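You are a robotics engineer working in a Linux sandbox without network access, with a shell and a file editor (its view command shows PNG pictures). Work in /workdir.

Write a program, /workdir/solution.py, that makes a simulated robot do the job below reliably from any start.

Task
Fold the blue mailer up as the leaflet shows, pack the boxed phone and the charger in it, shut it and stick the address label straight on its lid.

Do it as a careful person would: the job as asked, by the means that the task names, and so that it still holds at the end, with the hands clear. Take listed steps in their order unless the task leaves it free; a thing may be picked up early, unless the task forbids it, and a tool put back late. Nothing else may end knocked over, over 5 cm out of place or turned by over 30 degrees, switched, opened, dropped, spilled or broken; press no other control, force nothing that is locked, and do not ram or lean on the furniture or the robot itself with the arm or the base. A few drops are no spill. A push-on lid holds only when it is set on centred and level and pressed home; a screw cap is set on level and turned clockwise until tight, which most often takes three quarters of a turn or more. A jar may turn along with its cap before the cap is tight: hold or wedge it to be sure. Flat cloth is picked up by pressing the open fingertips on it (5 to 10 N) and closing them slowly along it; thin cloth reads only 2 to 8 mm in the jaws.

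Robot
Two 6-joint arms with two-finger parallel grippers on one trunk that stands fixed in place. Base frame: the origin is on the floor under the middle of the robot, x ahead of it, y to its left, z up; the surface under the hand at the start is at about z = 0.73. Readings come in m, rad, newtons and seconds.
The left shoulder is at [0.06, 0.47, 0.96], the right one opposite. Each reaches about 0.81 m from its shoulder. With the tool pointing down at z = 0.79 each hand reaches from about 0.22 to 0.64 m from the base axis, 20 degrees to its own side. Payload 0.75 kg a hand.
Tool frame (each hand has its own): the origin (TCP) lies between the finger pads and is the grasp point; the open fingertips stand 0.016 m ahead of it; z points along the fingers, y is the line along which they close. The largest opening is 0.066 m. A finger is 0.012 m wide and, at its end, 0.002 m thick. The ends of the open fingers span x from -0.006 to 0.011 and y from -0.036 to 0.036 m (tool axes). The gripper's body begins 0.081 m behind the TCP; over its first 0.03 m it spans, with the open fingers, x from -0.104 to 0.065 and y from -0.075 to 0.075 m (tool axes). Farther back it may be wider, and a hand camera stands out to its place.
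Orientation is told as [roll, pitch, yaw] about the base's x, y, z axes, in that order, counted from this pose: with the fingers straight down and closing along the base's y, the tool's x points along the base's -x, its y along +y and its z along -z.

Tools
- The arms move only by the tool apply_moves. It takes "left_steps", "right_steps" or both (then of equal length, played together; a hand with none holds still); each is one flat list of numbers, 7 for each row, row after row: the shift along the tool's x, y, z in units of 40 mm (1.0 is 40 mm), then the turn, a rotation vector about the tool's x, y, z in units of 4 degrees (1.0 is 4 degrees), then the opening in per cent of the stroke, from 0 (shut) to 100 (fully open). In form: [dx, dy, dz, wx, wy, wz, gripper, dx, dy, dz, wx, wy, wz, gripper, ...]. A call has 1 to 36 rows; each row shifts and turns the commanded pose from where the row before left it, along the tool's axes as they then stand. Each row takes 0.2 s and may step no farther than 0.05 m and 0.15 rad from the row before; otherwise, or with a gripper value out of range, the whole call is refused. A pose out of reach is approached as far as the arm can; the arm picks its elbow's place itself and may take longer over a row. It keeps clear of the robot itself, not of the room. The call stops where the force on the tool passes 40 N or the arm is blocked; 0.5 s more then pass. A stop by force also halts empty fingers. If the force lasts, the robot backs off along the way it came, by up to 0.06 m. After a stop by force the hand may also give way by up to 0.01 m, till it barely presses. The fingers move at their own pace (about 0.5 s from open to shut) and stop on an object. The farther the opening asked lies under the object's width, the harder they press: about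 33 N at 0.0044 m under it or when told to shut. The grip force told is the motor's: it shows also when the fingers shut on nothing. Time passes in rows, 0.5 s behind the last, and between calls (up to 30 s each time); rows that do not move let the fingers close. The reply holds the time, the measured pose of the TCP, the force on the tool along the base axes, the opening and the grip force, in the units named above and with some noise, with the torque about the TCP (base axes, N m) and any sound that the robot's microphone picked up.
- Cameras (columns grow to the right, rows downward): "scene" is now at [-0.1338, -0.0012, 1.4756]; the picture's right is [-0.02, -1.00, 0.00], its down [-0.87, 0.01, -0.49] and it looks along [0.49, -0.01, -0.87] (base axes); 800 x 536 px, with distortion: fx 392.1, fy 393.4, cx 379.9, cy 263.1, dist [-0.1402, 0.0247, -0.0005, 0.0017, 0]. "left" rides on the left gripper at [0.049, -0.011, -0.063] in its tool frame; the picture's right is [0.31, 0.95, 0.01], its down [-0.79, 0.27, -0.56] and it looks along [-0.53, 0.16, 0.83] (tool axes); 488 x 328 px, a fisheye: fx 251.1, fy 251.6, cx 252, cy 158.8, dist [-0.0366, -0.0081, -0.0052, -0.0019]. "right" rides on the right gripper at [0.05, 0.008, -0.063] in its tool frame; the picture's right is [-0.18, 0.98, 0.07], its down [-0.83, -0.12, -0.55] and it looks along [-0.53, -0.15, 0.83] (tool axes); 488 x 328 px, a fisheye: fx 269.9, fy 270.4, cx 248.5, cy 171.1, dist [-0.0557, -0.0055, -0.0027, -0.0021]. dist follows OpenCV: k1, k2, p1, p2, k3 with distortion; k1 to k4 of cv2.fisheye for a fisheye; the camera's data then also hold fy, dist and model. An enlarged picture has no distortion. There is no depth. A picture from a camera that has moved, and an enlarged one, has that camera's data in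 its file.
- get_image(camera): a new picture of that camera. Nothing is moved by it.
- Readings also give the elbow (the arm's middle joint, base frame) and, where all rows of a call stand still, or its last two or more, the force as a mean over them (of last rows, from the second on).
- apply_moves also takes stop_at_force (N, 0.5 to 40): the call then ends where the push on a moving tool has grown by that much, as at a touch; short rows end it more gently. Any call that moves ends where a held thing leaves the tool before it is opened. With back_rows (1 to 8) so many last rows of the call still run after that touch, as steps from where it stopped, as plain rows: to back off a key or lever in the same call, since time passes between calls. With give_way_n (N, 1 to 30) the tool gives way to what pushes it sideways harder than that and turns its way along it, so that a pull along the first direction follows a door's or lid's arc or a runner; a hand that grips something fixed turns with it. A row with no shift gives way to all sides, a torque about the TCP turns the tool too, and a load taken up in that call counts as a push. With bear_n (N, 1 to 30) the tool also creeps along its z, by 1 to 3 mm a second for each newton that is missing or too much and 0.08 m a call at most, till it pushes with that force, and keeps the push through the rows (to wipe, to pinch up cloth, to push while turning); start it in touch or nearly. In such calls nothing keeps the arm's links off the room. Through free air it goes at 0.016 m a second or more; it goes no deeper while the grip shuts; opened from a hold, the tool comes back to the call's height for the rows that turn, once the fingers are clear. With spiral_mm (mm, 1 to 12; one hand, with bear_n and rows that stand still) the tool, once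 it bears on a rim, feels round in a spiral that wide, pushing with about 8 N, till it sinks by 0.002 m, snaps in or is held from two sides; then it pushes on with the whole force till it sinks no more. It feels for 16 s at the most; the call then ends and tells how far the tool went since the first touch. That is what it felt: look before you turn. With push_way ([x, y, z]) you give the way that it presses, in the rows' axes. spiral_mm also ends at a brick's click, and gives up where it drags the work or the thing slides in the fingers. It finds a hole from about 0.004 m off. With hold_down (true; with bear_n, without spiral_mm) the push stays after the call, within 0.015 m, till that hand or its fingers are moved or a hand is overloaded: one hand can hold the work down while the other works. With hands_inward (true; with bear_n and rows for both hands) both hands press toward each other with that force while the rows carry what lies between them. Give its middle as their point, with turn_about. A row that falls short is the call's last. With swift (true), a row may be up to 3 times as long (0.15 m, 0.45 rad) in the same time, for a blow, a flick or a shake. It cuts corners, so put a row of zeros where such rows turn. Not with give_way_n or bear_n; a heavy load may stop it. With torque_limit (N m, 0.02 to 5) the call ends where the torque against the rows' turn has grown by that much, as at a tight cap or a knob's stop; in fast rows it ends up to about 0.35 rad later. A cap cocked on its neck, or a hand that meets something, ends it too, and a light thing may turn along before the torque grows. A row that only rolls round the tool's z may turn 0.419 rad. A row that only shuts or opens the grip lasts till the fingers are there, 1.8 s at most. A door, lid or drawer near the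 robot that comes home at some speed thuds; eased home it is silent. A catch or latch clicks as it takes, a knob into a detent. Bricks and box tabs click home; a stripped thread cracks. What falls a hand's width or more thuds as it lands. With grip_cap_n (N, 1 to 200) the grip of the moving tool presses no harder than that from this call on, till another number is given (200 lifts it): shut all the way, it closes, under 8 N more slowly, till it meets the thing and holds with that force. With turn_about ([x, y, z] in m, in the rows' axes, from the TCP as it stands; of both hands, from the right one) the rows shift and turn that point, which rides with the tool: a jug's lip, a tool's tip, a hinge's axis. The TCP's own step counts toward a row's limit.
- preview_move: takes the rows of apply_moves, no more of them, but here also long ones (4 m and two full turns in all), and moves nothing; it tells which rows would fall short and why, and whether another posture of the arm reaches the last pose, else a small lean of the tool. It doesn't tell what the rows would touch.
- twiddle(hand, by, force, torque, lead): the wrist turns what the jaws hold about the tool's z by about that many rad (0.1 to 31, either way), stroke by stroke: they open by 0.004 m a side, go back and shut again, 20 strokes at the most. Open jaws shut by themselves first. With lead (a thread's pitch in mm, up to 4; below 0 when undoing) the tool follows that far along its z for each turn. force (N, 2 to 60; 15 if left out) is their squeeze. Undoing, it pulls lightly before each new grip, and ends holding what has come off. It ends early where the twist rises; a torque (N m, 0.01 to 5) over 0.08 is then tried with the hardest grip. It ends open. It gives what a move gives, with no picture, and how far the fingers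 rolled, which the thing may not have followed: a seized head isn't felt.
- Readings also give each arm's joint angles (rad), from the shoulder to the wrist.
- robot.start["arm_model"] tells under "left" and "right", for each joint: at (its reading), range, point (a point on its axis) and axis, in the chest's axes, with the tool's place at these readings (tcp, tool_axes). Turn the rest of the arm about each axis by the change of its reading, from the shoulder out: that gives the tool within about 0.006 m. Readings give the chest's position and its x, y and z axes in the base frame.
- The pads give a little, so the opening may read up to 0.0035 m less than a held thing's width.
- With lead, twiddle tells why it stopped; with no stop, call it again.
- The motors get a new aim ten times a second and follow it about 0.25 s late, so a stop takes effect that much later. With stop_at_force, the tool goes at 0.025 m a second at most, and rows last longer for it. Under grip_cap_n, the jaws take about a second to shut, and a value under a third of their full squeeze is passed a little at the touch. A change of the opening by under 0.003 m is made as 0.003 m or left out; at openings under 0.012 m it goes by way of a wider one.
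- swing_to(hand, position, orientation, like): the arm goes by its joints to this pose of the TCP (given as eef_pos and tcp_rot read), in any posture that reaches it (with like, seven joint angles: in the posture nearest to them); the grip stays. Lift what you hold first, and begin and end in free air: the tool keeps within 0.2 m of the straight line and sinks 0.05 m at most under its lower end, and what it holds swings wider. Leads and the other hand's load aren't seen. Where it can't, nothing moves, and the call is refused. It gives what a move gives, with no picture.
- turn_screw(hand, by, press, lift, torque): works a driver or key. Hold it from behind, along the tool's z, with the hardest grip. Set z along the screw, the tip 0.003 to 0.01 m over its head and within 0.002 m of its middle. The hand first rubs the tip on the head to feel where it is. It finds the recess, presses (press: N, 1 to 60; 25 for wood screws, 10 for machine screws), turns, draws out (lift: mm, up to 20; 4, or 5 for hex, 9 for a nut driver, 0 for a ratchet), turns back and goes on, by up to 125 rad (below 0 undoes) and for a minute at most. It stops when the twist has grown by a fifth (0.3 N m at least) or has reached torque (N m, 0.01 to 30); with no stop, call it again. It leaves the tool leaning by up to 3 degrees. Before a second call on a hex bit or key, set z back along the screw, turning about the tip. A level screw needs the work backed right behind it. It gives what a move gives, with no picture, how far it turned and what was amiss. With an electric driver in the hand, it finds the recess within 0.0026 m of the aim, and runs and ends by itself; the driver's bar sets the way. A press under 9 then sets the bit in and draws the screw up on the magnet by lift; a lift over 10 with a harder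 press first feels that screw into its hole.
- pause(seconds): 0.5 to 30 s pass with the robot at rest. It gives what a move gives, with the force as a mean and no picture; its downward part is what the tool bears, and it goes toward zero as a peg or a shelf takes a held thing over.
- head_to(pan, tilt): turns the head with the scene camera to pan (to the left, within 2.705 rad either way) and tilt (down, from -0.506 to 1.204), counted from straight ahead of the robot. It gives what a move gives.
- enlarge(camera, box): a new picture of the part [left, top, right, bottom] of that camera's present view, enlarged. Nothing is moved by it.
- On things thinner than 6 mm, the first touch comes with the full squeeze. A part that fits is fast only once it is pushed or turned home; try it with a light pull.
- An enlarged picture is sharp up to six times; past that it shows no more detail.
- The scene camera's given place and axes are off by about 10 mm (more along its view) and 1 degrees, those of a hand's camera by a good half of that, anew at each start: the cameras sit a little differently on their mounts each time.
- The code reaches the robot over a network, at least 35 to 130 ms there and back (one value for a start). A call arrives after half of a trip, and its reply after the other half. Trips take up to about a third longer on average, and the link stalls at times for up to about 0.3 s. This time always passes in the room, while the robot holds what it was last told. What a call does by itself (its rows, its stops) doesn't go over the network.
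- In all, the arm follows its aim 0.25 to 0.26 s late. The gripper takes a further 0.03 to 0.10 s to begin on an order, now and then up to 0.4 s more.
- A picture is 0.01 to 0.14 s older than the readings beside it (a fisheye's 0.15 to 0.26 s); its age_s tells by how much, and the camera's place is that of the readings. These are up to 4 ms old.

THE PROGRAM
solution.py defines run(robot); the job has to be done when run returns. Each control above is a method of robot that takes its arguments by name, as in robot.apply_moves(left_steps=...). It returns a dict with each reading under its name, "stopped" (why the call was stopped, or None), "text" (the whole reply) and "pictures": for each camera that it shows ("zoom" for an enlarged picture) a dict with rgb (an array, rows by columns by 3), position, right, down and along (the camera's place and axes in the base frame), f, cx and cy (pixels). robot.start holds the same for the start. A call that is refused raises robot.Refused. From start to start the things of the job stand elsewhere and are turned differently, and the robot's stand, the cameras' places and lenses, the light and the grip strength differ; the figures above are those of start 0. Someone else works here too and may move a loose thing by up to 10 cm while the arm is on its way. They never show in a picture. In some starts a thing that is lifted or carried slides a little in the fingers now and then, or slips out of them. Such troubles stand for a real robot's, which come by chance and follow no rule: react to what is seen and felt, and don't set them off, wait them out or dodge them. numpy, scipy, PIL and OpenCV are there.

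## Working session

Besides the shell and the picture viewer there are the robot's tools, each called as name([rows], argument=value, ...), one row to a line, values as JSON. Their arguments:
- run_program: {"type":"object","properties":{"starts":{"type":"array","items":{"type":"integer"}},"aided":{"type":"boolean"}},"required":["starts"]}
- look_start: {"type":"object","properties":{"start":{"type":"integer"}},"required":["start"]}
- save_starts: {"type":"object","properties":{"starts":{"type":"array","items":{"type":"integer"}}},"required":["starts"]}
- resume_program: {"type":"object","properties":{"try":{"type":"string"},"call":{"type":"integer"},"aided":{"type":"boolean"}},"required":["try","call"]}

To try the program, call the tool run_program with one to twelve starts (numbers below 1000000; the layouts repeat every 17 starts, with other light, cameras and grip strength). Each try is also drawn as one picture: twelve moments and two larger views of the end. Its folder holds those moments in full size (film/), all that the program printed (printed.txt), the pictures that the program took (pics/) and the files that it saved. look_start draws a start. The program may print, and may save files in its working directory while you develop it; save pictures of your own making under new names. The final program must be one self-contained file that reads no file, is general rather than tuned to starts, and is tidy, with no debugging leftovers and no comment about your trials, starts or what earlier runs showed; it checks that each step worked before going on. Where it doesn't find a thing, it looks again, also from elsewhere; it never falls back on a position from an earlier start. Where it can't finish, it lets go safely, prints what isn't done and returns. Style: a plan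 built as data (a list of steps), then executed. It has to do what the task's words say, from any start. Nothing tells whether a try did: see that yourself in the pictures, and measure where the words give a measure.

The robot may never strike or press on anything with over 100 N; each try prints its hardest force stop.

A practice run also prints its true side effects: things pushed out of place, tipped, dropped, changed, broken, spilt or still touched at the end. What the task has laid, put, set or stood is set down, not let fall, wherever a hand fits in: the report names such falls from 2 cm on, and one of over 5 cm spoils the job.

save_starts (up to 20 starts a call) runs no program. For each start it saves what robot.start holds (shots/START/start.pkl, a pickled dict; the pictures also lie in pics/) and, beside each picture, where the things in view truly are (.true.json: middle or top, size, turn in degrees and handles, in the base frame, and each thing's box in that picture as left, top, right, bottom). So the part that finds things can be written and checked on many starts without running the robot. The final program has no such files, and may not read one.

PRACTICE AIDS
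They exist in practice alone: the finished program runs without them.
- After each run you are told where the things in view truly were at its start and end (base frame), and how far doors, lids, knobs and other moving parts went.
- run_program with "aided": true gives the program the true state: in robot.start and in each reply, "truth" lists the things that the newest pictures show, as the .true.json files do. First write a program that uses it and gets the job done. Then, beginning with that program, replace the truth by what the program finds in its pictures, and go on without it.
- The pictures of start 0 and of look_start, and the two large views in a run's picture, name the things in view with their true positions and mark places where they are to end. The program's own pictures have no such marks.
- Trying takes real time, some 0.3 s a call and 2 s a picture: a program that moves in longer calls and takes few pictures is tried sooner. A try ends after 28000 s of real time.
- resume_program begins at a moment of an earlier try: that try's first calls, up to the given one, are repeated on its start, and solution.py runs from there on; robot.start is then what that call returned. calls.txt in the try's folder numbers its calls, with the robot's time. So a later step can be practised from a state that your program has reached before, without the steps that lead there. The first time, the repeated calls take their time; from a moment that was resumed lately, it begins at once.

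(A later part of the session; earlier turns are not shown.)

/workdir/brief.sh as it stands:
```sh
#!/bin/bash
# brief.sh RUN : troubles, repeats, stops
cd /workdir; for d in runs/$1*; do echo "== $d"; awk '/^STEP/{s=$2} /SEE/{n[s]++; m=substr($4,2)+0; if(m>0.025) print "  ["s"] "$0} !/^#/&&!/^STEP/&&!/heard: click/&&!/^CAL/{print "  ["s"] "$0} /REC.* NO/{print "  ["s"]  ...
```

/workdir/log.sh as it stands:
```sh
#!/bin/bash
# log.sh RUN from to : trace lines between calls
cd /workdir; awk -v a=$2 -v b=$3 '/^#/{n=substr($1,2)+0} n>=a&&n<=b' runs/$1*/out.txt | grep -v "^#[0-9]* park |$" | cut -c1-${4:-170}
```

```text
truly, at the start (base frame, m): blue mailer middle [0.313, 0.065, 0.732], turned -102.0 degrees; boxed phone middle [0.544, 0.259, 0.739], turned 43.0 degrees; blue mailer inside top [0.317, 0.064, 0.734], turned -102.0 degrees; charger middle [0.281, 0.327, 0.739], turned 111.0 degrees; address label middle [0.354, -0.286, 0.806], turned -66.0 degrees; blue mailer right back ear middle [0.367, -0.062, 0.732], turned to 0.0 degrees (shut 90.0, open 0.0); blue mailer right outer wall middle [0.287, -0.055, 0.732], turned to -0.0 degrees (shut 90.0, open 0.0); blue mailer right wall top middle [0.28, -0.087, 0.732], turned to -0.0 degrees (shut 90.0, open 0.0); blue mailer right lid wing middle [0.448, -0.07, 0.732], turned to 0.0 degrees (shut 90.0, open 0.0); blue mailer right inner wall middle [0.273, -0.118, 0.732], turned to -0.0 degrees (shut 90.0, open 0.0); blue mailer back wall middle [0.392, 0.048, 0.732], turned to -0.0 degrees (shut 90.0, open 0.0); blue mailer right front ear middle [0.211, -0.027, 0.732], turned to -0.0 degrees (shut 90.0, open 0.0); blue mailer lid middle [0.47, 0.031, 0.732], turned to -0.0 degrees (shut 90.0, open 0.0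); label feeder middle [0.395, -0.267, 0.768], turned -66.0 degrees; blue mailer front wall middle [0.234, 0.083, 0.732], turned to 0.0 degrees (shut 90.0, open 0.0); blue mailer left wall top middle [0.347, 0.217, 0.732], turned to -0.0 degrees (shut 90.0, open 0.0)
truly, at the end (base frame, m): blue mailer middle [0.354, 0.087, 0.732], turned -90.0 degrees; blue mailer inside top [0.358, 0.087, 0.734], turned -90.0 degrees; charger middle [0.352, 0.088, 0.759], turned 91.0 degrees; address label middle [0.356, 0.069, 0.8], turned -90.0 degrees; blue mailer right wall top middle [0.354, -0.003, 0.791], turned to 92.6 degrees (shut 90.0, open 0.0); blue mailer left wall top middle [0.353, 0.177, 0.792], turned to 84.4 degrees (shut 90.0, open 0.0); blue mailer right lid wing middle [0.352, 0.006, 0.777], turned to 92.8 degrees (shut 90.0, open 0.0); blue mailer right outer wall middle [0.354, -0.006, 0.762], turned to 89.6 degrees (shut 90.0, open 0.0); blue mailer left lid wing middle [0.351, 0.169, 0.777], turned to 90.3 degrees (shut 90.0, open 0.0); blue mailer left outer wall middle [0.353, 0.181, 0.762], turned to 89.6 degrees (shut 90.0, open 0.0); blue mailer right front ear middle [0.325, -0.003, 0.761], turned to 89.6 degrees (shut 90.0, open 0.0); blue mailer left front ear middle [0.324, 0.177, 0.761], turned to 89.4 degrees (shut 90.0, open 0.0); blue mailer right inner wall middle [0.354, 0.001, 0.762], turned to 86.7 degrees (shut 90.0, open 0.0); blue mailer left inner wall middle [0.353, 0.174, 0.763], turned to 94.8 degrees (shut 90.0, open 0.0); label feeder middle [0.395, -0.267, 0.768], turned -66.0 degrees; blue mailer lid middle [0.354, 0.087, 0.798], turned to 81.1 degrees (shut 90.0, open 0.0)
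truly, parts that move: blue mailer right back ear turns from 90 (shut) to 0 (open) degrees: 0 at the start, -1.3 to 166.8 on the way, 89.8 at the end; blue mailer right outer wall turns from 90 (shut) to 0 (open) degrees: -0 at the start, -0 to 90.4 on the way, 89.6 at the end; blue mailer right wall top turns from 90 (shut) to 0 (open) degrees: -0 at the start, -0 to 94.6 on the way, 92.6 at the end; blue mailer right lid wing turns from 90 (shut) to 0 (open) degrees: 0 at the start, -3.3 to 160.4 on the way, 92.8 at the end; blue mailer right inner wall turns from 90 (shut) to 0 (open) degrees: -0 at the start, -0 to 110.8 on the way, 86.7 at the end; blue mailer back wall turns from 90 (shut) to 0 (open) degrees: -0 at the start, -0 to 107.5 on the way, 91.1 at the end; blue mailer right front ear turns from 90 (shut) to 0 (open) degrees: -0 at the start, -9.3 to 169 on the way, 89.6 at the end; blue mailer lid turns from 90 (shut) to 0 (open) degrees: -0 at the start, -71 to 91.5 on the way, 81.1 at the end

start 12: the program ran to its end; ended at 1208 s after 439 calls; force stops 0; side effects: none; picture: runs/071_start12/film.png
truly, at the start (base frame, m): blue mailer middle [0.347, -0.018, 0.736], turned -93.0 degrees; boxed phone middle [0.42, 0.395, 0.743], turned 99.0 degrees; blue mailer inside top [0.351, -0.018, 0.738], turned -93.0 degrees; charger middle [0.282, 0.345, 0.743], turned -142.0 degrees; address label middle [0.474, -0.288, 0.81], turned -95.0 degrees; blue mailer right outer wall middle [0.342, -0.141, 0.736], turned to -0.0 degrees (shut 90.0, open 0.0); blue mailer back wall middle [0.428, -0.022, 0.736], turned to -0.0 degrees (shut 90.0, open 0.0); blue mailer right back ear middle [0.422, -0.134, 0.736], turned to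 0.0 degrees (shut 90.0, open 0.0); blue mailer front wall middle [0.267, -0.014, 0.736], turned to 0.0 degrees (shut 90.0, open 0.0); blue mailer right front ear middle [0.263, -0.127, 0.736], turned to -0.0 degrees (shut 90.0, open 0.0); blue mailer right wall top middle [0.34, -0.174, 0.736], turned to -0.0 degrees (shut 90.0, open 0.0); blue mailer right inner wall middle [0.339, -0.206, 0.736], turned to -0.0 degrees (shut 90.0, open 0.0); blue mailer right lid wing middle [0.503, -0.129, 0.736], turned to 0.0 degrees (shut 90.0, open 0.0); blue mailer lid middle [0.508, -0.025, 0.736], turned to -0.0 degrees (shut 90.0, open 0.0); blue mailer left outer wall middle [0.353, 0.105, 0.736], turned to -0.0 degrees (shut 90.0, open 0.0); blue mailer left back ear middle [0.432, 0.091, 0.736], turned to 0.0 degrees (shut 90.0, open 0.0)
truly, at the end (base frame, m): blue mailer middle [0.37, 0.1, 0.736], turned -94.0 degrees; charger middle [0.365, 0.101, 0.763], turned 87.0 degrees; address label middle [0.368, 0.082, 0.795], turned -93.0 degrees; blue mailer right wall top middle [0.363, 0.01, 0.795], turned to 90.0 degrees (shut 90.0, open 0.0); blue mailer left wall top middle [0.376, 0.19, 0.795], turned to 88.4 degrees (shut 90.0, open 0.0); blue mailer right outer wall middle [0.363, 0.007, 0.766], turned to 89.5 degrees (shut 90.0, open 0.0); blue mailer left outer wall middle [0.376, 0.194, 0.766], turned to 89.5 degrees (shut 90.0, open 0.0); blue mailer left front ear middle [0.346, 0.192, 0.764], turned to 89.4 degrees (shut 90.0, open 0.0); blue mailer right front ear middle [0.334, 0.013, 0.764], turned to 89.5 degrees (shut 90.0, open 0.0); blue mailer right inner wall middle [0.364, 0.014, 0.766], turned to 89.3 degrees (shut 90.0, open 0.0); blue mailer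 left inner wall middle [0.375, 0.187, 0.767], turned to 90.9 degrees (shut 90.0, open 0.0); blue mailer right lid wing middle [0.365, 0.021, 0.771], turned to 96.2 degrees (shut 90.0, open 0.0); blue mailer left lid wing middle [0.376, 0.182, 0.771], turned to 91.4 degrees (shut 90.0, open 0.0); blue mailer lid middle [0.37, 0.1, 0.793], turned to 91.5 degrees (shut 90.0, open 0.0); small grey plug middle [0.415, 0.516, 0.739], turned -89.0 degrees; blue mailer front wall middle [0.318, 0.104, 0.765], turned to 89.3 degrees (shut 90.0, open 0.0)
truly, parts that move: blue mailer right outer wall turns from 90 (shut) to 0 (open) degrees: -0 at the start, -0 to 90.4 on the way, 89.5 at the end; blue mailer back wall turns from 90 (shut) to 0 (open) degrees: -0 at the start, -0 to 108.5 on the way, 91.1 at the end; blue mailer right back ear turns from 90 (shut) to 0 (open) degrees: 0 at the start, -1.3 to 166.6 on the way, 89.5 at the end; blue mailer front wall turns from 90 (shut) to 0 (open) degrees: 0 at the start, 0 to 143.4 on the way, 89.3 at the end; blue mailer right front ear turns from 90 (shut) to 0 (open) degrees: -0 at the start, -19.7 to 170.7 on the way, 89.5 at the end; blue mailer right wall top turns from 90 (shut) to 0 (open) degrees: -0 at the start, -0 to 95.5 on the way, 90 at the end; blue mailer right inner wall turns from 90 (shut) to 0 (open) degrees: -0 at the start, -0 to 110.4 on the way, 89.3 at the end; blue mailer right lid wing turns from 90 (shut) to 0 (open) degrees: 0 at the start, 0 to 166.1 on the way, 96.2 at the end

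start 14: the program ran to its end; ended at 1226 s after 430 calls; force stops 0; side effects: none; picture: runs/071_start14/film.png
truly, at the start (base frame, m): blue mailer middle [0.358, 0.063, 0.735], turned -126.0 degrees; boxed phone middle [0.635, 0.186, 0.742], turned -1.0 degrees; blue mailer inside top [0.361, 0.06, 0.737], turned -126.0 degrees; charger middle [0.524, 0.381, 0.742], turned 104.0 degrees; address label middle [0.478, -0.389, 0.809], turned -79.0 degrees; blue mailer front wall middle [0.293, 0.11, 0.735], turned to 0.0 degrees (shut 90.0, open 0.0); blue mailer right outer wall middle [0.285, -0.037, 0.735], turned to -0.0 degrees (shut 90.0, open 0.0); blue mailer left front ear middle [0.36, 0.201, 0.735], turned to -0.0 degrees (shut 90.0, open 0.0); blue mailer right wall top middle [0.266, -0.063, 0.735], turned to -0.0 degrees (shut 90.0, open 0.0); blue mailer right inner wall middle [0.247, -0.089, 0.735], turned to -0.0 degrees (shut 90.0, open 0.0); blue mailer right back ear middle [0.356, -0.075, 0.735], turned to 0.0 degrees (shut 90.0, open 0.0); blue mailer right front ear middle [0.227, 0.019, 0.735], turned to -0.0 degrees (shut 90.0, open 0.0); blue mailer left outer wall middle [0.43, 0.162, 0.735], turned to -0.0 degrees (shut 90.0, open 0.0); blue mailer left wall top middle [0.45, 0.189, 0.735], turned to -0.0 degrees (shut 90.0, open 0.0); blue mailer left inner wall middle [0.469, 0.215, 0.735], turned to -0.0 degrees (shut 90.0, open 0.0); blue mailer back wall middle [0.423, 0.015, 0.735], turned to -0.0 degrees (shut 90.0, open 0.0)
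truly, at the end (base frame, m): blue mailer middle [0.356, 0.005, 0.735], turned -92.0 degrees; charger middle [0.357, 0.007, 0.762], turned 88.0 degrees; address label middle [0.358, -0.014, 0.794], turned -92.0 degrees; blue mailer left wall top middle [0.359, 0.095, 0.795], turned to 84.5 degrees (shut 90.0, open 0.0); blue mailer right wall top middle [0.353, -0.085, 0.795], turned to 87.0 degrees (shut 90.0, open 0.0); blue mailer left outer wall middle [0.359, 0.098, 0.765], turned to 89.6 degrees (shut 90.0, open 0.0); blue mailer right outer wall middle [0.353, -0.089, 0.765], turned to 89.5 degrees (shut 90.0, open 0.0); blue mailer left front ear middle [0.33, 0.096, 0.764], turned to 89.4 degrees (shut 90.0, open 0.0); blue mailer right front ear middle [0.324, -0.084, 0.764], turned to 89.4 degrees (shut 90.0, open 0.0); blue mailer left inner wall middle [0.359, 0.091, 0.766], turned to 94.8 degrees (shut 90.0, open 0.0); blue mailer right inner wall middle [0.353, -0.082, 0.766], turned to 92.3 degrees (shut 90.0, open 0.0); blue mailer right lid wing middle [0.354, -0.078, 0.771], turned to 89.1 degrees (shut 90.0, open 0.0); blue mailer left lid wing middle [0.36, 0.086, 0.771], turned to 92.3 degrees (shut 90.0, open 0.0); blue mailer lid middle [0.356, 0.005, 0.792], turned to 91.5 degrees (shut 90.0, open 0.0); blue mailer tuck flap middle [0.307, 0.006, 0.764], turned to 88.1 degrees (shut 90.0, open 0.0); blue mailer front wall middle [0.304, 0.007, 0.765], turned to 89.3 degrees (shut 90.0, open 0.0)
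truly, parts that move: blue mailer front wall turns from 90 (shut) to 0 (open) degrees: 0 at the start, 0 to 142.5 on the way, 89.3 at the end; blue mailer right outer wall turns from 90 (shut) to 0 (open) degrees: -0 at the start, -0 to 90.5 on the way, 89.5 at the end; blue mailer left front ear turns from 90 (shut) to 0 (open) degrees: -0 at the start, -17.3 to 170.9 on the way, 89.4 at the end; blue mailer right wall top turns from 90 (shut) to 0 (open) degrees: -0 at the start, -0 to 93.4 on the way, 87 at the end; blue mailer right inner wall turns from 90 (shut) to 0 (open) degrees: -0 at the start, -0 to 110.6 on the way, 92.3 at the end; blue mailer right back ear turns from 90 (shut) to 0 (open) degrees: 0 at the start, -1.2 to 166.1 on the way, 89.5 at the end; blue mailer right front ear turns from 90 (shut) to 0 (open) degrees: -0 at the start, -17.3 to 162.1 on the way, 89.4 at the end; blue mailer left outer wall turns from 90 (shut) to 0 (open) degrees: -0 at the start, -0 to 90.5 on the way, 89.6 at the end

start 16: the program ran to its end; ended at 340 s after 140 calls; force stops 0; side effects: none; picture: runs/071_start16/film.png
truly, at the start (base frame, m): blue mailer middle [0.358, -0.077, 0.733], turned -79.0 degrees; boxed phone middle [0.452, 0.228, 0.74], turned -19.0 degrees; blue mailer inside top [0.362, -0.077, 0.734], turned -79.0 degrees; charger middle [0.345, 0.27, 0.74], turned -2.0 degrees; address label middle [0.513, -0.297, 0.806], turned -102.0 degrees; blue mailer left inner wall middle [0.322, 0.107, 0.733], turned to -0.0 degrees (shut 90.0, open 0.0); blue mailer right front ear middle [0.302, -0.203, 0.733], turned to -0.0 degrees (shut 90.0, open 0.0); blue mailer left wall top middle [0.328, 0.076, 0.733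], turned to -0.0 degrees (shut 90.0, open 0.0); blue mailer front wall middle [0.279, -0.093, 0.733], turned to 0.0 degrees (shut 90.0, open 0.0); blue mailer right outer wall middle [0.382, -0.198, 0.733], turned to -0.0 degrees (shut 90.0, open 0.0); blue mailer left back ear middle [0.415, 0.048, 0.733], turned to 0.0 degrees (shut 90.0, open 0.0); blue mailer right wall top middle [0.388, -0.23, 0.733], turned to -0.0 degrees (shut 90.0, open 0.0); blue mailer left outer wall middle [0.335, 0.043, 0.733], turned to -0.0 degrees (shut 90.0, open 0.0); blue mailer right inner wall middle [0.394, -0.262, 0.733], turned to -0.0 degrees (shut 90.0, open 0.0); blue mailer right back ear middle [0.458, -0.172, 0.733], turned to 0.0 degrees (shut 90.0, open 0.0); blue mailer left lid wing middle [0.496, 0.055, 0.733], turned to 0.0 degrees (shut 90.0, open 0.0)
truly, at the end (base frame, m): blue mailer middle [0.373, 0.027, 0.761], turned -91.0 degrees; boxed phone middle [0.511, 0.321, 0.74], turned -19.0 degrees; charger middle [0.297, 0.362, 0.74], turned -2.0 degrees; address label middle [0.513, -0.297, 0.806], turned -102.0 degrees; grey lead middle [0.433, 0.479, 0.733]; black lead middle [0.383, 0.561, 0.733]; blue mailer left inner wall middle [0.377, 0.215, 0.761], turned to 0.2 degrees (shut 90.0, open 0.0); blue mailer left front ear middle [0.342, 0.14, 0.814], turned to -6.7 degrees (shut 90.0, open 0.0); blue mailer left wall top middle [0.377, 0.183, 0.761], turned to 0.2 degrees (shut 90.0, open 0.0); blue mailer right inner wall middle [0.369, -0.161, 0.761], turned to 0.0 degrees (shut 90.0, open 0.0); blue mailer left outer wall middle [0.376, 0.15, 0.761], turned to 0.0 degrees (shut 90.0, open 0.0); wide grey plug middle [0.529, 0.529, 0.736], turned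 -107.0 degrees; blue mailer right front ear middle [0.337, -0.085, 0.814], turned to -6.7 degrees (shut 90.0, open 0.0); blue mailer right wall top middle [0.369, -0.129, 0.761], turned to 0.3 degrees (shut 90.0, open 0.0); label feeder middle [0.557, -0.307, 0.769], turned -102.0 degrees; small black plug middle [0.515, 0.584, 0.735], turned -78.0 degrees
truly, parts that move: blue mailer left inner wall turns from 90 (shut) to 0 (open) degrees: -0 at the start, -0 to 0.3 on the way, 0.2 at the end; blue mailer right front ear turns from 90 (shut) to 0 (open) degrees: -0 at the start, -18.3 to 2.8 on the way, -6.7 at the end; blue mailer left wall top turns from 90 (shut) to 0 (open) degrees: -0 at the start, -0 to 0.3 on the way, 0.2 at the end; blue mailer front wall turns from 90 (shut) to 0 (open) degrees: 0 at the start, 0 to 142.9 on the way, 84.7 at the end; blue mailer right outer wall turns from 90 (shut) to 0 (open) degrees: -0 at the start, -0 to 4 on the way, 0 at the end; blue mailer left back ear turns from 90 (shut) to 0 (open) degrees: 0 at the start, -0.2 to 0.1 on the way, -0.2 at the end; blue mailer right wall top turns from 90 (shut) to 0 (open) degrees: -0 at the start, -0 to 0.4 on the way, 0.3 at the end; blue mailer left outer wall turns from 90 (shut) to 0 (open) degrees: -0 at the start, -0 to 1 on the way, 0 at the end
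```

```bash
cd /workdir && cp -r src old/src_071 && ./brief.sh 071 170
```

```text
== runs/071_start1
  [2]    STOP 114 stopped in row 2 (right hand): the force on the tool passed its limit at 40 N (the readings are from after the stop); the commanded pose is now the meas
  [2] lift the edge of the front wall: stopped in row 2 (right hand): the force on the tool passed its limit at 40 N (the readings are from after the stop)
  [3] #129 SEE t279 m0.082 box(317 16 y-1.7) err(-1 0 0.2) F47/12 B24/26 rbe-2/4 | 
  [3]    TEXT 141 left hand out of reach, approached as far as the arm can: row 1 (row 1: the arm would meet the robot's body; short by 0.004 m and 0.0 rad)
  [3] #150 SEE t341 m0.093 box(328 9 y0.5) err(-1 0 0.2) F59/12 rbe-2/4 | 
  [3]    TEXT 155 left hand out of reach, approached as far as the arm can: row 1 (row 1: the arm would meet the robot's body; short by 0.003 m and 0.0 rad)
  [3]    TEXT 168 left hand out of reach, approached as far as the arm can: row 2 (row 2: the arm would meet the robot's body; short by 0.005 m and 0.0 rad)
  [3]    TEXT 181 left hand out of reach, approached as far as the arm can: row 2 (row 2: the arm would meet the robot's body; short by 0.009 m and 0.0 rad)
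  [3] Traceback (most recent call last):
  [3]   File "solution.py", line 2086, in run
  [3]     try: main(Spy(robot))
  [3]          ~~~~^^^^^^^^^^^^
  [3]   File "solution.py", line 2123, in main
  [3]     job.prepare(PREPARATION[1]); steps(job)
  [3]                                  ~~~~~^^^^^
  [3]   File "solution.py", line 2082, in steps
  [3]     save(job,k); print('STEP',k,s.name,'call',job.body.robot.n,'t',round(job.body.reply['t'])); job.carry_out(s,rest)
  [3]                                                                                                 ~~~~~~~~~~~~~^^^^^^^^
  [3]   File "solution.py", line 1938, in carry_out
  [3]     raise Trouble("it didn't work in four tries")
  [3] <run_path>.Trouble: it didn't work in four tries
== runs/071_start11
  [22] END 23 call 445 t 1221
== runs/071_start12
  [22] END 23 call 439 t 1207
== runs/071_start14
  [16] pack the boxed phone: a finger has landed on the boxed phone
  [16] #308 REC boxed scene NO s0.94 sh0.85 371 -7 y89.7 err(-223 -282 -82.3) | 
  [16] #317 REC boxed scene NO s0.55 sh0.37 364 -21 y96.2 err(-1 2 8.2) | 
  [22] END 23 call 430 t 1224
== runs/071_start16
  [3] #136 SEE t326 m0.178 box(406 25 y0.3) err(31 -2 1.5) F106/85 B104/0 L-5 lfe1/-7 lbe24/-0 rfe-0/-7 rbe31/0 ri-11/0 rw9 | 
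  [3] #137 SEE t326 m0.170 box(404 28 y1.1) err(30 1 2.3) F89/85 B100/0 lfe1/-7 lbe28/-0 lw84 rfe-0/-7 rbe33/0 rw20 | 
  [3] #140 SEE t340 m0.175 box(401 29 y1.5) err(28 2 2.7) F97/117 B99 lfe1/-7 lbe28 lw68 rfe-0/-7 rbe30 ri-9/0 rw16 | 
  [3] Traceback (most recent call last):
  [3]   File "solution.py", line 2086, in run
  [3]     try: main(Spy(robot))
  [3]          ~~~~^^^^^^^^^^^^
  [3]   File "solution.py", line 2123, in main
  [3]     job.prepare(PREPARATION[1]); steps(job)
  [3]                                  ~~~~~^^^^^
  [3]   File "solution.py", line 2082, in steps
  [3]     save(job,k); print('STEP',k,s.name,'call',job.body.robot.n,'t',round(job.body.reply['t'])); job.carry_out(s,rest)
  [3]                                                                                                 ~~~~~~~~~~~~~^^^^^^^^
  [3]   File "solution.py", line 1935, in carry_out
  [3]     self.see(*step.expected())
  [3]     ~~~~~~~~^^^^^^^^^^^^^^^^^^
  [3]   File "solution.py", line 1668, in see
  [3]     raise Trouble("the mailer doesn't look as it should")
  [3] <run_path>.Trouble: the mailer doesn't look as it should
== runs/071_start2
  [0] lift the edge of a wing: the left hand can't reach [0.4 0.  0.8]
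  [0] lift the edge of a wing: the left hand can't reach [0.4 0.  0.8]
  [0] lift the edge of a wing: the left hand can't reach [0.4 0.  0.8]
  [0] lift the edge of a wing: the left hand can't reach [0.4 0.  0.8]
  [0] Traceback (most recent call last):
  [0]   File "solution.py", line 2086, in run
  [0]     try: main(Spy(robot))
  [0]          ~~~~^^^^^^^^^^^^
  [0]   File "solution.py", line 2123, in main
  [0]     job.prepare(PREPARATION[1]); steps(job)
  [0]                                  ~~~~~^^^^^
  [0]   File "solution.py", line 2082, in steps
  [0]     save(job,k); print('STEP',k,s.name,'call',job.body.robot.n,'t',round(job.body.reply['t'])); job.carry_out(s,rest)
  [0]                                                                                                 ~~~~~~~~~~~~~^^^^^^^^
  [0]   File "solution.py", line 1938, in carry_out
  [0]     raise Trouble("it didn't work in four tries")
  [0] <run_path>.Trouble: it didn't work in four tries
== runs/071_start3
  [22] END 23 call 435 t 1195
== runs/071_start4
  [2]    STOP 105 stopped in row 5 (right hand): the force on the tool passed its limit at 40 N (the readings are from after the stop); the commanded pose is now the meas
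  [2] lift the edge of the front wall: stopped in row 5 (right hand): the force on the tool passed its limit at 40 N (the readings are from after the stop)
  [22] END 23 call 445 t 1236
== runs/071_start6
  [3] #133 SEE t318 m0.183 box(374 6 y3.6) err(-2 -5 4.3) F88/84 B-1/0 L-5 T5 lbe-3/-0 lo38/0 rbe-10/0 ri-5/0 rw-11 | 
  [3] #134 SEE t318 m0.182 box(391 10 y0.6) err(15 -1 1.3) F90/84 B99/0 lbe15/-0 lw-19 rbe21/0 | 
  [3] #137 SEE t331 m0.249 box(371 10 y1.0) err(-3 -1 2.0) F88/117 B-1 li70/0 lw-3 rbe-11 rw-10 | 
  [3] Traceback (most recent call last):
  [3]   File "solution.py", line 2086, in run
  [3]     try: main(Spy(robot))
  [3]          ~~~~^^^^^^^^^^^^
  [3]   File "solution.py", line 2123, in main
  [3]     job.prepare(PREPARATION[1]); steps(job)
  [3]                                  ~~~~~^^^^^
  [3]   File "solution.py", line 2082, in steps
  [3]     save(job,k); print('STEP',k,s.name,'call',job.body.robot.n,'t',round(job.body.reply['t'])); job.carry_out(s,rest)
  [3]                                                                                                 ~~~~~~~~~~~~~^^^^^^^^
  [3]   File "solution.py", line 1935, in carry_out
  [3]     self.see(*step.expected())
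  [3]     ~~~~~~~~^^^^^^^^^^^^^^^^^^
  [3]   File "solution.py", line 1668, in see
  [3]     raise Trouble("the mailer doesn't look as it should")
  [3] <run_path>.Trouble: the mailer doesn't look as it should
== runs/071_start7
  [16] #319 REC boxed left NO s0.39 sh0.68 496 381 y38.0 err(-25 -11 0.0) | 
  [21] shut the lid: the right hand can't reach [ 0.2 -0.   0.9]
  [21] shut the lid: the left hand can't reach [0.5 0.2 0.9]
  [21] shut the lid: the left hand can't reach [0.5 0.2 0.9]
  [21] Traceback (most recent call last):
  [21]   File "solution.py", line 2086, in run
  [21]     try: main(Spy(robot))
  [21]          ~~~~^^^^^^^^^^^^
  [21]   File "solution.py", line 2123, in main
  [21]     job.prepare(PREPARATION[1]); steps(job)
  [21]                                  ~~~~~^^^^^
  [21]   File "solution.py", line 2082, in steps
  [21]     save(job,k); print('STEP',k,s.name,'call',job.body.robot.n,'t',round(job.body.reply['t'])); job.carry_out(s,rest)
  [21]                                                                                                 ~~~~~~~~~~~~~^^^^^^^^
  [21]   File "solution.py", line 1938, in carry_out
  [21]     raise Trouble("it didn't work in four tries")
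  [21] <run_path>.Trouble: it didn't work in four tries
== runs/071_start8
  [22] #430 REC addre scene NO s0.24 sh0.45 343 0 y-1.0 err(4 163 -70.0) | 
  [22] #432 REC addre scene NO s0.13 sh0.43 499 -287 y28.2 err(29 23 -9.8) | 
  [22] stick the address label on: the right hand can't reach [ 0.5 -0.3  0.9]
  [22] #441 REC addre scene NO s0.23 sh0.48 342 -1 y-1.0 err(11 161 -73.0) | 
  [22] stick the address label on: the right hand can't reach [ 0.5 -0.2  0.9]
  [22] #443 REC addre scene NO s0.22 sh0.45 343 0 y-1.0 err(12 161 -73.0) | 
  [22] stick the address label on: the right hand can't reach [ 0.5 -0.2  0.9]
  [22] #445 REC addre scene NO s0.22 sh0.45 343 0 y-1.2 err(12 161 -73.2) | 
  [22] Traceback (most recent call last):
  [22]   File "solution.py", line 2086, in run
  [22]     try: main(Spy(robot))
  [22]          ~~~~^^^^^^^^^^^^
  [22]   File "solution.py", line 2123, in main
  [22]     job.prepare(PREPARATION[1]); steps(job)
  [22]                                  ~~~~~^^^^^
  [22]   File "solution.py", line 2082, in steps
  [22]     save(job,k); print('STEP',k,s.name,'call',job.body.robot.n,'t',round(job.body.reply['t'])); job.carry_out(s,rest)
  [22]                                                                                                 ~~~~~~~~~~~~~^^^^^^^^
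  [22]   File "solution.py", line 1938, in carry_out
  [22]     raise Trouble("it didn't work in four tries")
  [22] <run_path>.Trouble: it didn't work in four tries
== runs/071_start9
  [3] #138 SEE t313 m0.207 box(382 47 y-8.3) err(11 14 -5.5) F86/84 B-1/0 L-6 lbe77/-0 lw-20 rbe-4/0 ro36/0 | 
  [3] #139 SEE t313 m0.173 box(404 39 y-3.5) err(33 6 -0.7) F70/84 B100/0 L-1 lbe47/-0 lw84 rbe18/0 | 
  [3] #142 SEE t326 m0.172 box(407 38 y-2.5) err(38 6 0.5) F58/115 B101 L-1 lbe57 lw81 rbe25 rw4 | 
  [3] Traceback (most recent call last):
  [3]   File "solution.py", line 2086, in run
  [3]     try: main(Spy(robot))
  [3]          ~~~~^^^^^^^^^^^^
  [3]   File "solution.py", line 2123, in main
  [3]     job.prepare(PREPARATION[1]); steps(job)
  [3]                                  ~~~~~^^^^^
  [3]   File "solution.py", line 2082, in steps
  [3]     save(job,k); print('STEP',k,s.name,'call',job.body.robot.n,'t',round(job.body.reply['t'])); job.carry_out(s,rest)
  [3]                                                                                                 ~~~~~~~~~~~~~^^^^^^^^
  [3]   File "solution.py", line 1935, in carry_out
  [3]     self.see(*step.expected())
  [3]     ~~~~~~~~^^^^^^^^^^^^^^^^^^
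  [3]   File "solution.py", line 1668, in see
  [3]     raise Trouble("the mailer doesn't look as it should")
  [3] <run_path>.Trouble: the mailer doesn't look as it should
```

```bash
cd /workdir && ./log.sh 071_start1/ 103 152 150; echo; ./log.sh 071_start6 106 134 150; echo; ./log.sh 071_start2 55 66 170
```

```text
#106 let_go R[-18 -112 72] e[2 0 1] F[4 3 -3] g0.0 |
#108 SEE t242 m0.000 box(388 21 y4.7) err(-3 1 0.4) F12/12 B28/29 T2 lw8 | 
STEP 3 fold the front wall up call 108 t 242
#110 move_mailer L[17 122 8] e[-3 -1 -1] F[1 0 2] g0.0 R[21 -124 10] e[1 -1 1] F[0 -1 1] g0.0 |
#111 move_mailer L[18 123 2] e[-2 0 0] F[0 3 14] g0.0 R[21 -125 2] e[1 -2 0] F[-1 -2 17] g0.0 |
#112 move_mailer L[-4 115 2] e[-2 -2 0] F[-3 0 5] g0.0 R[-19 -129 2] e[4 -1 0] F[5 4 6] g0.0 | B31 box(363 13 733 y1 t0)
#113 move_mailer L[19 122 80] e[-1 -1 0] F[1 -1 -3] g0.0 R[23 -125 80] e[3 -2 0] F[0 -2 -3] g0.0 |
#115 SEE t261 m0.000 box(361 14 y1.1) err(-3 1 0.4)  | 
#116 move_mailer L[18 122 8] e[-2 -1 -1] F[0 1 1] g0.0 R[21 -125 10] e[1 -2 1] F[1 0 1] g0.0 |
#117 move_mailer L[18 122 2] e[-2 -1 0] F[0 0 17] g0.0 R[20 -126 2] e[0 -3 0] F[1 -2 14] g0.0 |
#118 move_mailer L[15 120 2] e[-1 0 0] F[-5 5 16] g0.0 R[15 -128 2] e[3 -1 0] F[1 0 8] g0.0 | box(361 12 733 y0 t0)
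#119 move_mailer L[20 125 79] e[0 2 -1] F[-1 0 -2] g0.0 R[22 -125 81] e[2 -2 1] F[-1 0 -4] g0.0 |
#121 SEE t274 m0.000 box(359 12 y0.4) err(-2 1 0.4)  | 
#123 hold_down R[36 -13 9] e[1 -1 0] F[-4 -5 2] g0.0 |
#124 hold_down R[36 -13 3] e[1 -1 1] F[1 2 20] g0.0 |
#125 fold_front L[-118 40 24] e[-3 -2 -1] F[1 -2 2] g64.7 |
#126 fold_front L[-117 42 3] e[-3 0 0] F[-1 3 2] g64.7 |
#127 fold_front L[-15 42 31] e[2 0 3] F[-7 6 13] g30.1 | F140 lfe-8 rfe-8 box(364 11 733 y-1 t0)
#129 fold_front L[-67 42 41] e[-3 0 -2] F[-1 2 -3] g29.4 | F84 lfe-0 rfe-0
#130 let_go L[-50 72 100] e[-1 -2 -3] F[3 -4 -1] g29.4 |
#131 let_go R[37 -50 72] e[2 -1 1] F[4 4 -3] g0.0 | B33 box(374 11 762 y-1 t33)
#132 park | B0
#133 SEE t318 m0.183 box(374 6 y3.6) err(-2 -5 4.3) F88/84 B-1/0 L-5 T5 lbe-3/-0 lo38/0 rbe-10/0 ri-5/0 rw-11 | 
#134 SEE t318 m0.182 box(391 10 y0.6) err(15 -1 1.3) F90/84 B99/0 lbe15/-0 lw-19 rbe21/0 | 

#55 slide L[-170 363 17] e[-3 0 0] F[-2 1 18] g24.2 |
#56 slide L[-171 383 17] e[0 -2 0] F[1 1 7] g24.2 | ch(291 342 741 y-132 t0)
#57 slide L[-171 383 108] e[0 -2 1] F[-1 1 -3] g24.4 |
#58 locate L[-228 452 243] e[-1 0 1] F[1 0 -3] g24.4 |
#59 REC charg scene yes s0.93 sh0.97 301 339 y46.7 err(10 -3 -1.3) | 
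#60 REC charg scene yes s0.94 sh0.97 301 338 y46.8 err(10 -4 -1.2) | 
#62 SEE t93 m0.000 box(353 -78 y-16.1) err(2 -3 -0.9)  | 
STEP 0 lift the edge of a wing call 62 t 94
#65 move_mailer L[-21 214 135] e[-61 91 126] F[2 -1 -2] g21.6 R[-21 -215 135] e[-61 -92 126] F[0 0 -5] g19.6 |
lift the edge of a wing: the left hand can't reach [0.4 0.  0.8]
#66 SEE t100 m0.000 box(353 -78 y-16.1) err(2 -3 -0.9) lw-0 | 
#66 move_mailer L[-21 214 135] e[-61 91 126] F[2 -1 -2] g21.6 R[-21 -215 135] e[-61 -92 126] F[0 0 -5] g19.6 |
lift the edge of a wing: the left hand can't reach [0.4 0.  0.8]awk: fatal: cannot open file `runs/071_start1/*/out.txt' for reading: No such file or directory
```

View /workdir/runs/071_start6/film.png

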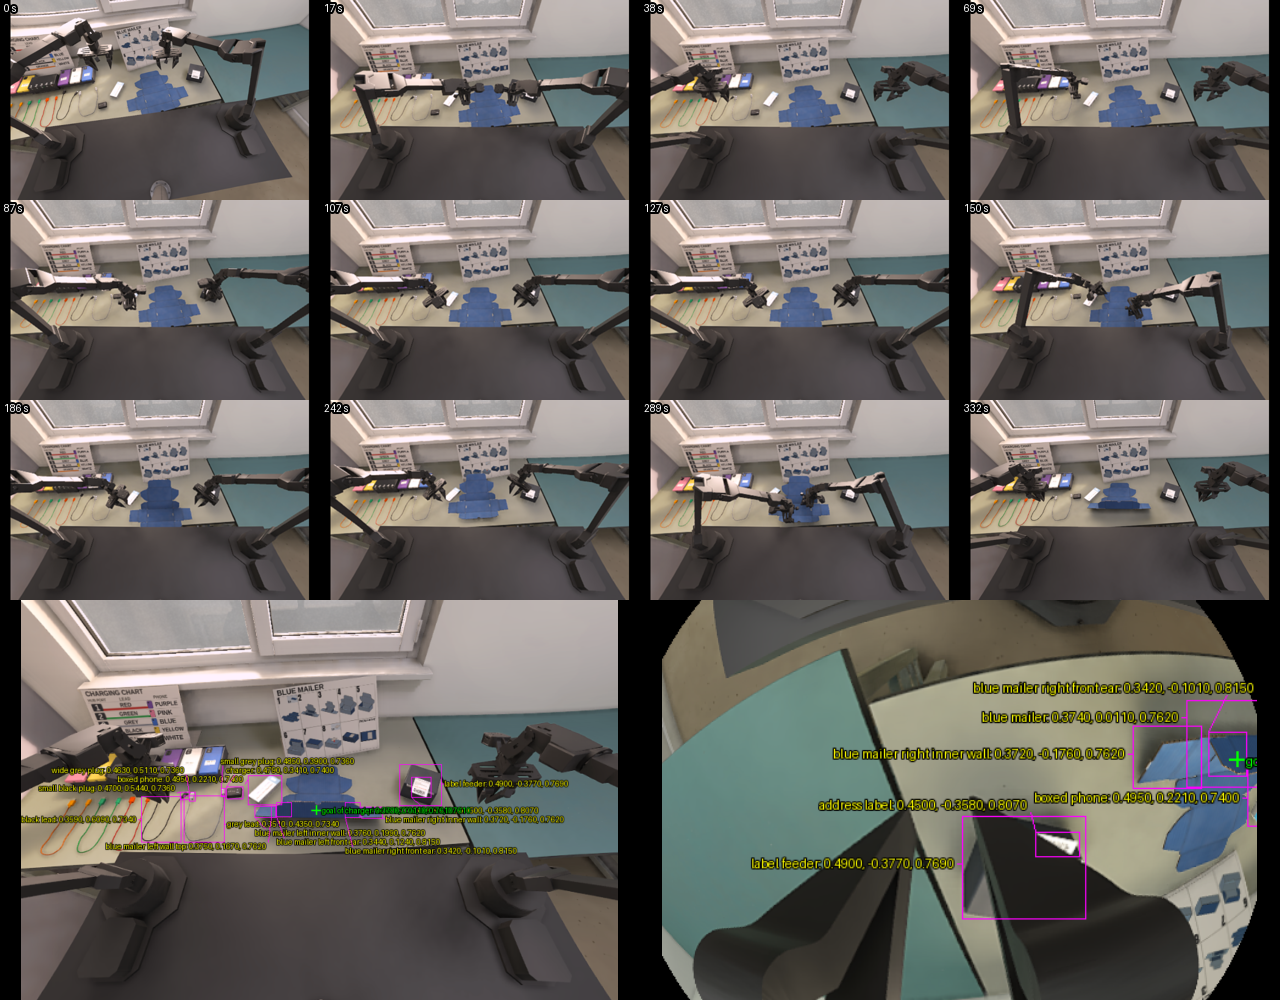

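```bash
cd /workdir && sed -i 's#runs/$1\*/out.txt#runs/$1/out.txt#' log.sh; for s in 1 6 9 3 4; do echo "== $s"; awk '/STEP 2 /{p=1} /STEP 3 /{p=0} p' runs/071_start$s/out.txt | grep -vE "move_mailer|park \|$" | cut -c1-150; done
```

```text
== 1
STEP 2 lift the edge of the front wall call 97 t 196
#104 SEE t216 m0.001 box(366 44 y0.3) err(-2 1 0.3) B50/52 lw12/3 | 
#106 hold_down R[-11 -83 9] e[-1 -3 0] F[-2 -3 2] g0.0 |
#107 hold_down R[-11 -83 2] e[-1 -3 0] F[0 -1 19] g0.0 |
#108 prise L[-48 41 9] e[-1 1 -2] F[0 1 3] g64.2 |
#109 prise L[-49 42 2] e[-2 2 -2] F[1 -1 15] g64.2 |
#110 prise L[-52 43 2] e[-5 3 -1] F[-5 5 18] g59.3 | F4
#111 prise L[-52 42 3] e[-4 2 0] F[-8 7 21] g55.9 | F37
#112 prise L[-50 42 6] e[-3 2 3] F[-6 5 -2] g55.9 | F12 box(368 43 737 y0 t1)
#113 prise L[-48 42 13] e[0 2 -7] F[7 -7 -9] g66.1 | B37 rfe3 rbe2 ro4 box(370 43 741 y-1 t4)
   STOP 114 stopped in row 2 (right hand): the force on the tool passed its limit at 40 N (the readings are from after the stop); the commanded pose i
#114 prise L[-48 42 19] e[-1 2 -51] F[-4 6 1] g65.7 | B24 rfe5 rbe5 ro6 box(368 41 746 y-3 t7)
lift the edge of the front wall: stopped in row 2 (right hand): the force on the tool passed its limit at 40 N (the readings are from after the stop)
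#115 release L[-76 44 37] e[0 0 0] F[-5 4 0] g65.7 |
#116 release L[-45 52 83] e[-6 -4 -11] F[-1 -5 -8] g66.1 | B9 rfe11 rbe17 ro19 rt3 box(389 44 778 y-15 t23)
#117 release R[-7 -81 10] e[1 5 7] F[2 2 5] g13.7 | rbe15 box(389 45 779 y-17 t24)
#118 release R[-11 -116 61] e[-2 -1 -5] F[3 3 -3] g14.1 | B22 rfe1 rbe5 ro12 ri4 box(393 49 781 y-16 t21)
#119 park | B1 L-1 ro5 rt1 ri1 box(393 49 754 y-15 t22)
#122 SEE t253 m0.022 box(390 50 y-14.7) err(-4 1 0.7) F60/12 B-1/1 T0 lw5 rbe-2/4 ro4/5 rw-3/0 | 
== 6
STEP 2 lift the edge of the front wall call 88 t 187
#95 SEE t207 m0.000 box(386 21 y5.3) err(-3 1 0.4) B51/52 lw12/4 | 
#97 hold_down R[-11 -81 7] e[-1 -1 -2] F[-4 -3 3] g0.0 | L-0
#98 hold_down R[-9 -79 3] e[1 1 1] F[-1 -2 19] g0.0 |
#99 prise L[-49 39 11] e[-2 -1 0] F[1 0 2] g64.5 |
#100 prise L[-50 41 2] e[-3 1 -2] F[1 3 17] g64.5 |
#101 prise L[-52 41 1] e[-5 1 -2] F[-5 5 18] g57.4 | F4
#102 prise L[-51 41 1] e[-4 1 -2] F[-7 9 19] g56.8 | F37
#103 prise L[-51 41 3] e[-3 1 0] F[-5 6 -3] g56.2 | F12
#104 prise L[-49 40 13] e[-2 0 -7] F[6 -10 -9] g66.0 | B33 rfe3 rbe3 ro5 box(391 20 741 y4 t5) ph(495 221 740 y146 t0)
#105 prise L[-50 38 70] e[-2 -2 0] F[3 -6 -2] g66.0 | B29 rfe0 rbe0 ro1 box(391 20 733 y4 t0)
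#106 let_go R[-18 -112 72] e[2 0 1] F[4 3 -3] g0.0 |
#108 SEE t242 m0.000 box(388 21 y4.7) err(-3 1 0.4) F12/12 B28/29 T2 lw8 | 
== 9
STEP 2 lift the edge of the front wall call 99 t 196
#106 SEE t215 m0.000 box(356 40 y1.0) err(-1 2 0.7) B49/53 lw7/2 | 
#108 hold_down R[-9 -80 9] e[1 0 0] F[-2 -3 2] g0.0 |
#109 hold_down R[-10 -80 4] e[0 0 2] F[-1 -1 18] g0.0 |
#110 prise L[-49 40 9] e[-1 0 -2] F[-1 3 3] g64.2 |
#111 prise L[-49 40 2] e[-2 0 -2] F[3 -3 12] g64.2 |
#112 prise L[-51 40 2] e[-4 0 -1] F[-4 4 18] g58.7 | F4
#113 prise L[-51 39 2] e[-4 -1 -1] F[-5 5 18] g55.7 | F37
#114 prise L[-51 38 4] e[-4 -2 1] F[-1 -1 -5] g55.9 | F11
#115 prise L[-49 39 14] e[-1 -1 -6] F[6 -8 -10] g66.0 | B33 rfe4 rbe3 ro5 box(360 37 729 y0 t5)
#116 prise L[-48 40 70] e[0 0 0] F[3 -4 -2] g65.8 | B29 rfe-0 rbe0 ro1 box(360 38 722 y0 t0)
#117 let_go R[-19 -112 71] e[1 -1 0] F[3 3 -4] g0.0 |
#119 SEE t249 m0.000 box(360 41 y0.0) err(0 2 0.5) F11/11 B27/29 | 
== 3
STEP 2 lift the edge of the front wall call 88 t 177
#95 SEE t196 m0.001 box(378 28 y4.3) err(-1 1 -0.3) B50/52 lw10/5 | 
#97 hold_down R[-11 -81 8] e[-1 -1 -1] F[-2 -2 2] g0.0 |
#98 hold_down R[-10 -80 4] e[0 0 2] F[-2 -3 19] g0.0 |
#99 prise L[-47 40 10] e[1 0 -1] F[1 -1 3] g65.1 |
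#100 prise L[-47 42 3] e[0 2 -1] F[3 0 16] g64.5 |
#101 prise L[-51 42 2] e[-4 2 -1] F[-7 9 21] g59.4 | F4
#102 prise L[-51 41 3] e[-3 1 0] F[-7 5 19] g56.9 | F36
#103 prise L[-50 41 4] e[-2 1 1] F[-2 1 -2] g55.6 | F12
#104 prise L[-48 41 13] e[0 1 -7] F[7 -8 -9] g65.9 | B37 rfe3 rbe2 ro4 box(382 29 743 y4 t4)
#105 prise L[-45 42 69] e[2 2 -1] F[3 -4 -3] g65.7 | B29 rfe0 rbe0 ro1 box(382 30 737 y4 t0)
#106 let_go R[-19 -112 71] e[0 0 0] F[4 3 -2] g0.0 |
#108 SEE t230 m0.001 box(381 31 y3.8) err(-1 1 -0.4) F12/12 B29/29 | 
== 4
STEP 2 lift the edge of the front wall call 88 t 182
#95 SEE t200 m0.000 box(374 38 y1.4) err(6 3 0.2) B51/54 | 
#97 hold_down R[-9 -79 8] e[1 1 -1] F[-3 -3 1] g0.0 |
#98 hold_down R[-9 -79 4] e[1 1 2] F[0 -1 18] g0.0 |
#99 prise L[-49 41 10] e[-1 1 -1] F[0 1 1] g65.1 |
#100 prise L[-49 43 4] e[-2 3 0] F[3 1 16] g64.4 |
#101 prise L[-52 42 3] e[-5 2 0] F[-8 8 22] g56.2 | F4
#102 prise L[-51 42 4] e[-3 2 1] F[-8 9 21] g55.8 | F36
#103 prise L[-50 42 6] e[-3 2 3] F[-4 5 -3] g55.8 | F12 box(369 35 729 y1 t1)
#104 prise L[-48 42 14] e[-1 2 -6] F[6 -6 -9] g65.9 | B37 rfe3 rbe2 ro4 box(371 35 734 y1 t4)
   STOP 105 stopped in row 5 (right hand): the force on the tool passed its limit at 40 N (the readings are from after the stop); the commanded pose i
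#105 prise L[-48 41 39] e[-1 1 -31] F[-4 3 1] g65.5 | B30 L-1 rfe0 rbe0 ro1 box(367 37 727 y-1 t0)
lift the edge of the front wall: stopped in row 5 (right hand): the force on the tool passed its limit at 40 N (the readings are from after the stop)
#106 release L[-79 42 50] e[0 0 0] F[-4 4 2] g65.5 |
#107 release L[-52 56 109] e[2 1 -6] F[-1 1 -3] g65.5 |
#108 release R[-7 -81 2] e[0 0 0] F[-1 0 0] g14.0 |
#109 release R[-10 -112 63] e[-2 -1 -3] F[5 4 -3] g14.0 | box(364 33 727 y-1 t0)
#113 SEE t239 m0.000 box(371 36 y-0.6) err(6 3 0.3) F11/12 B31/31 | 
```

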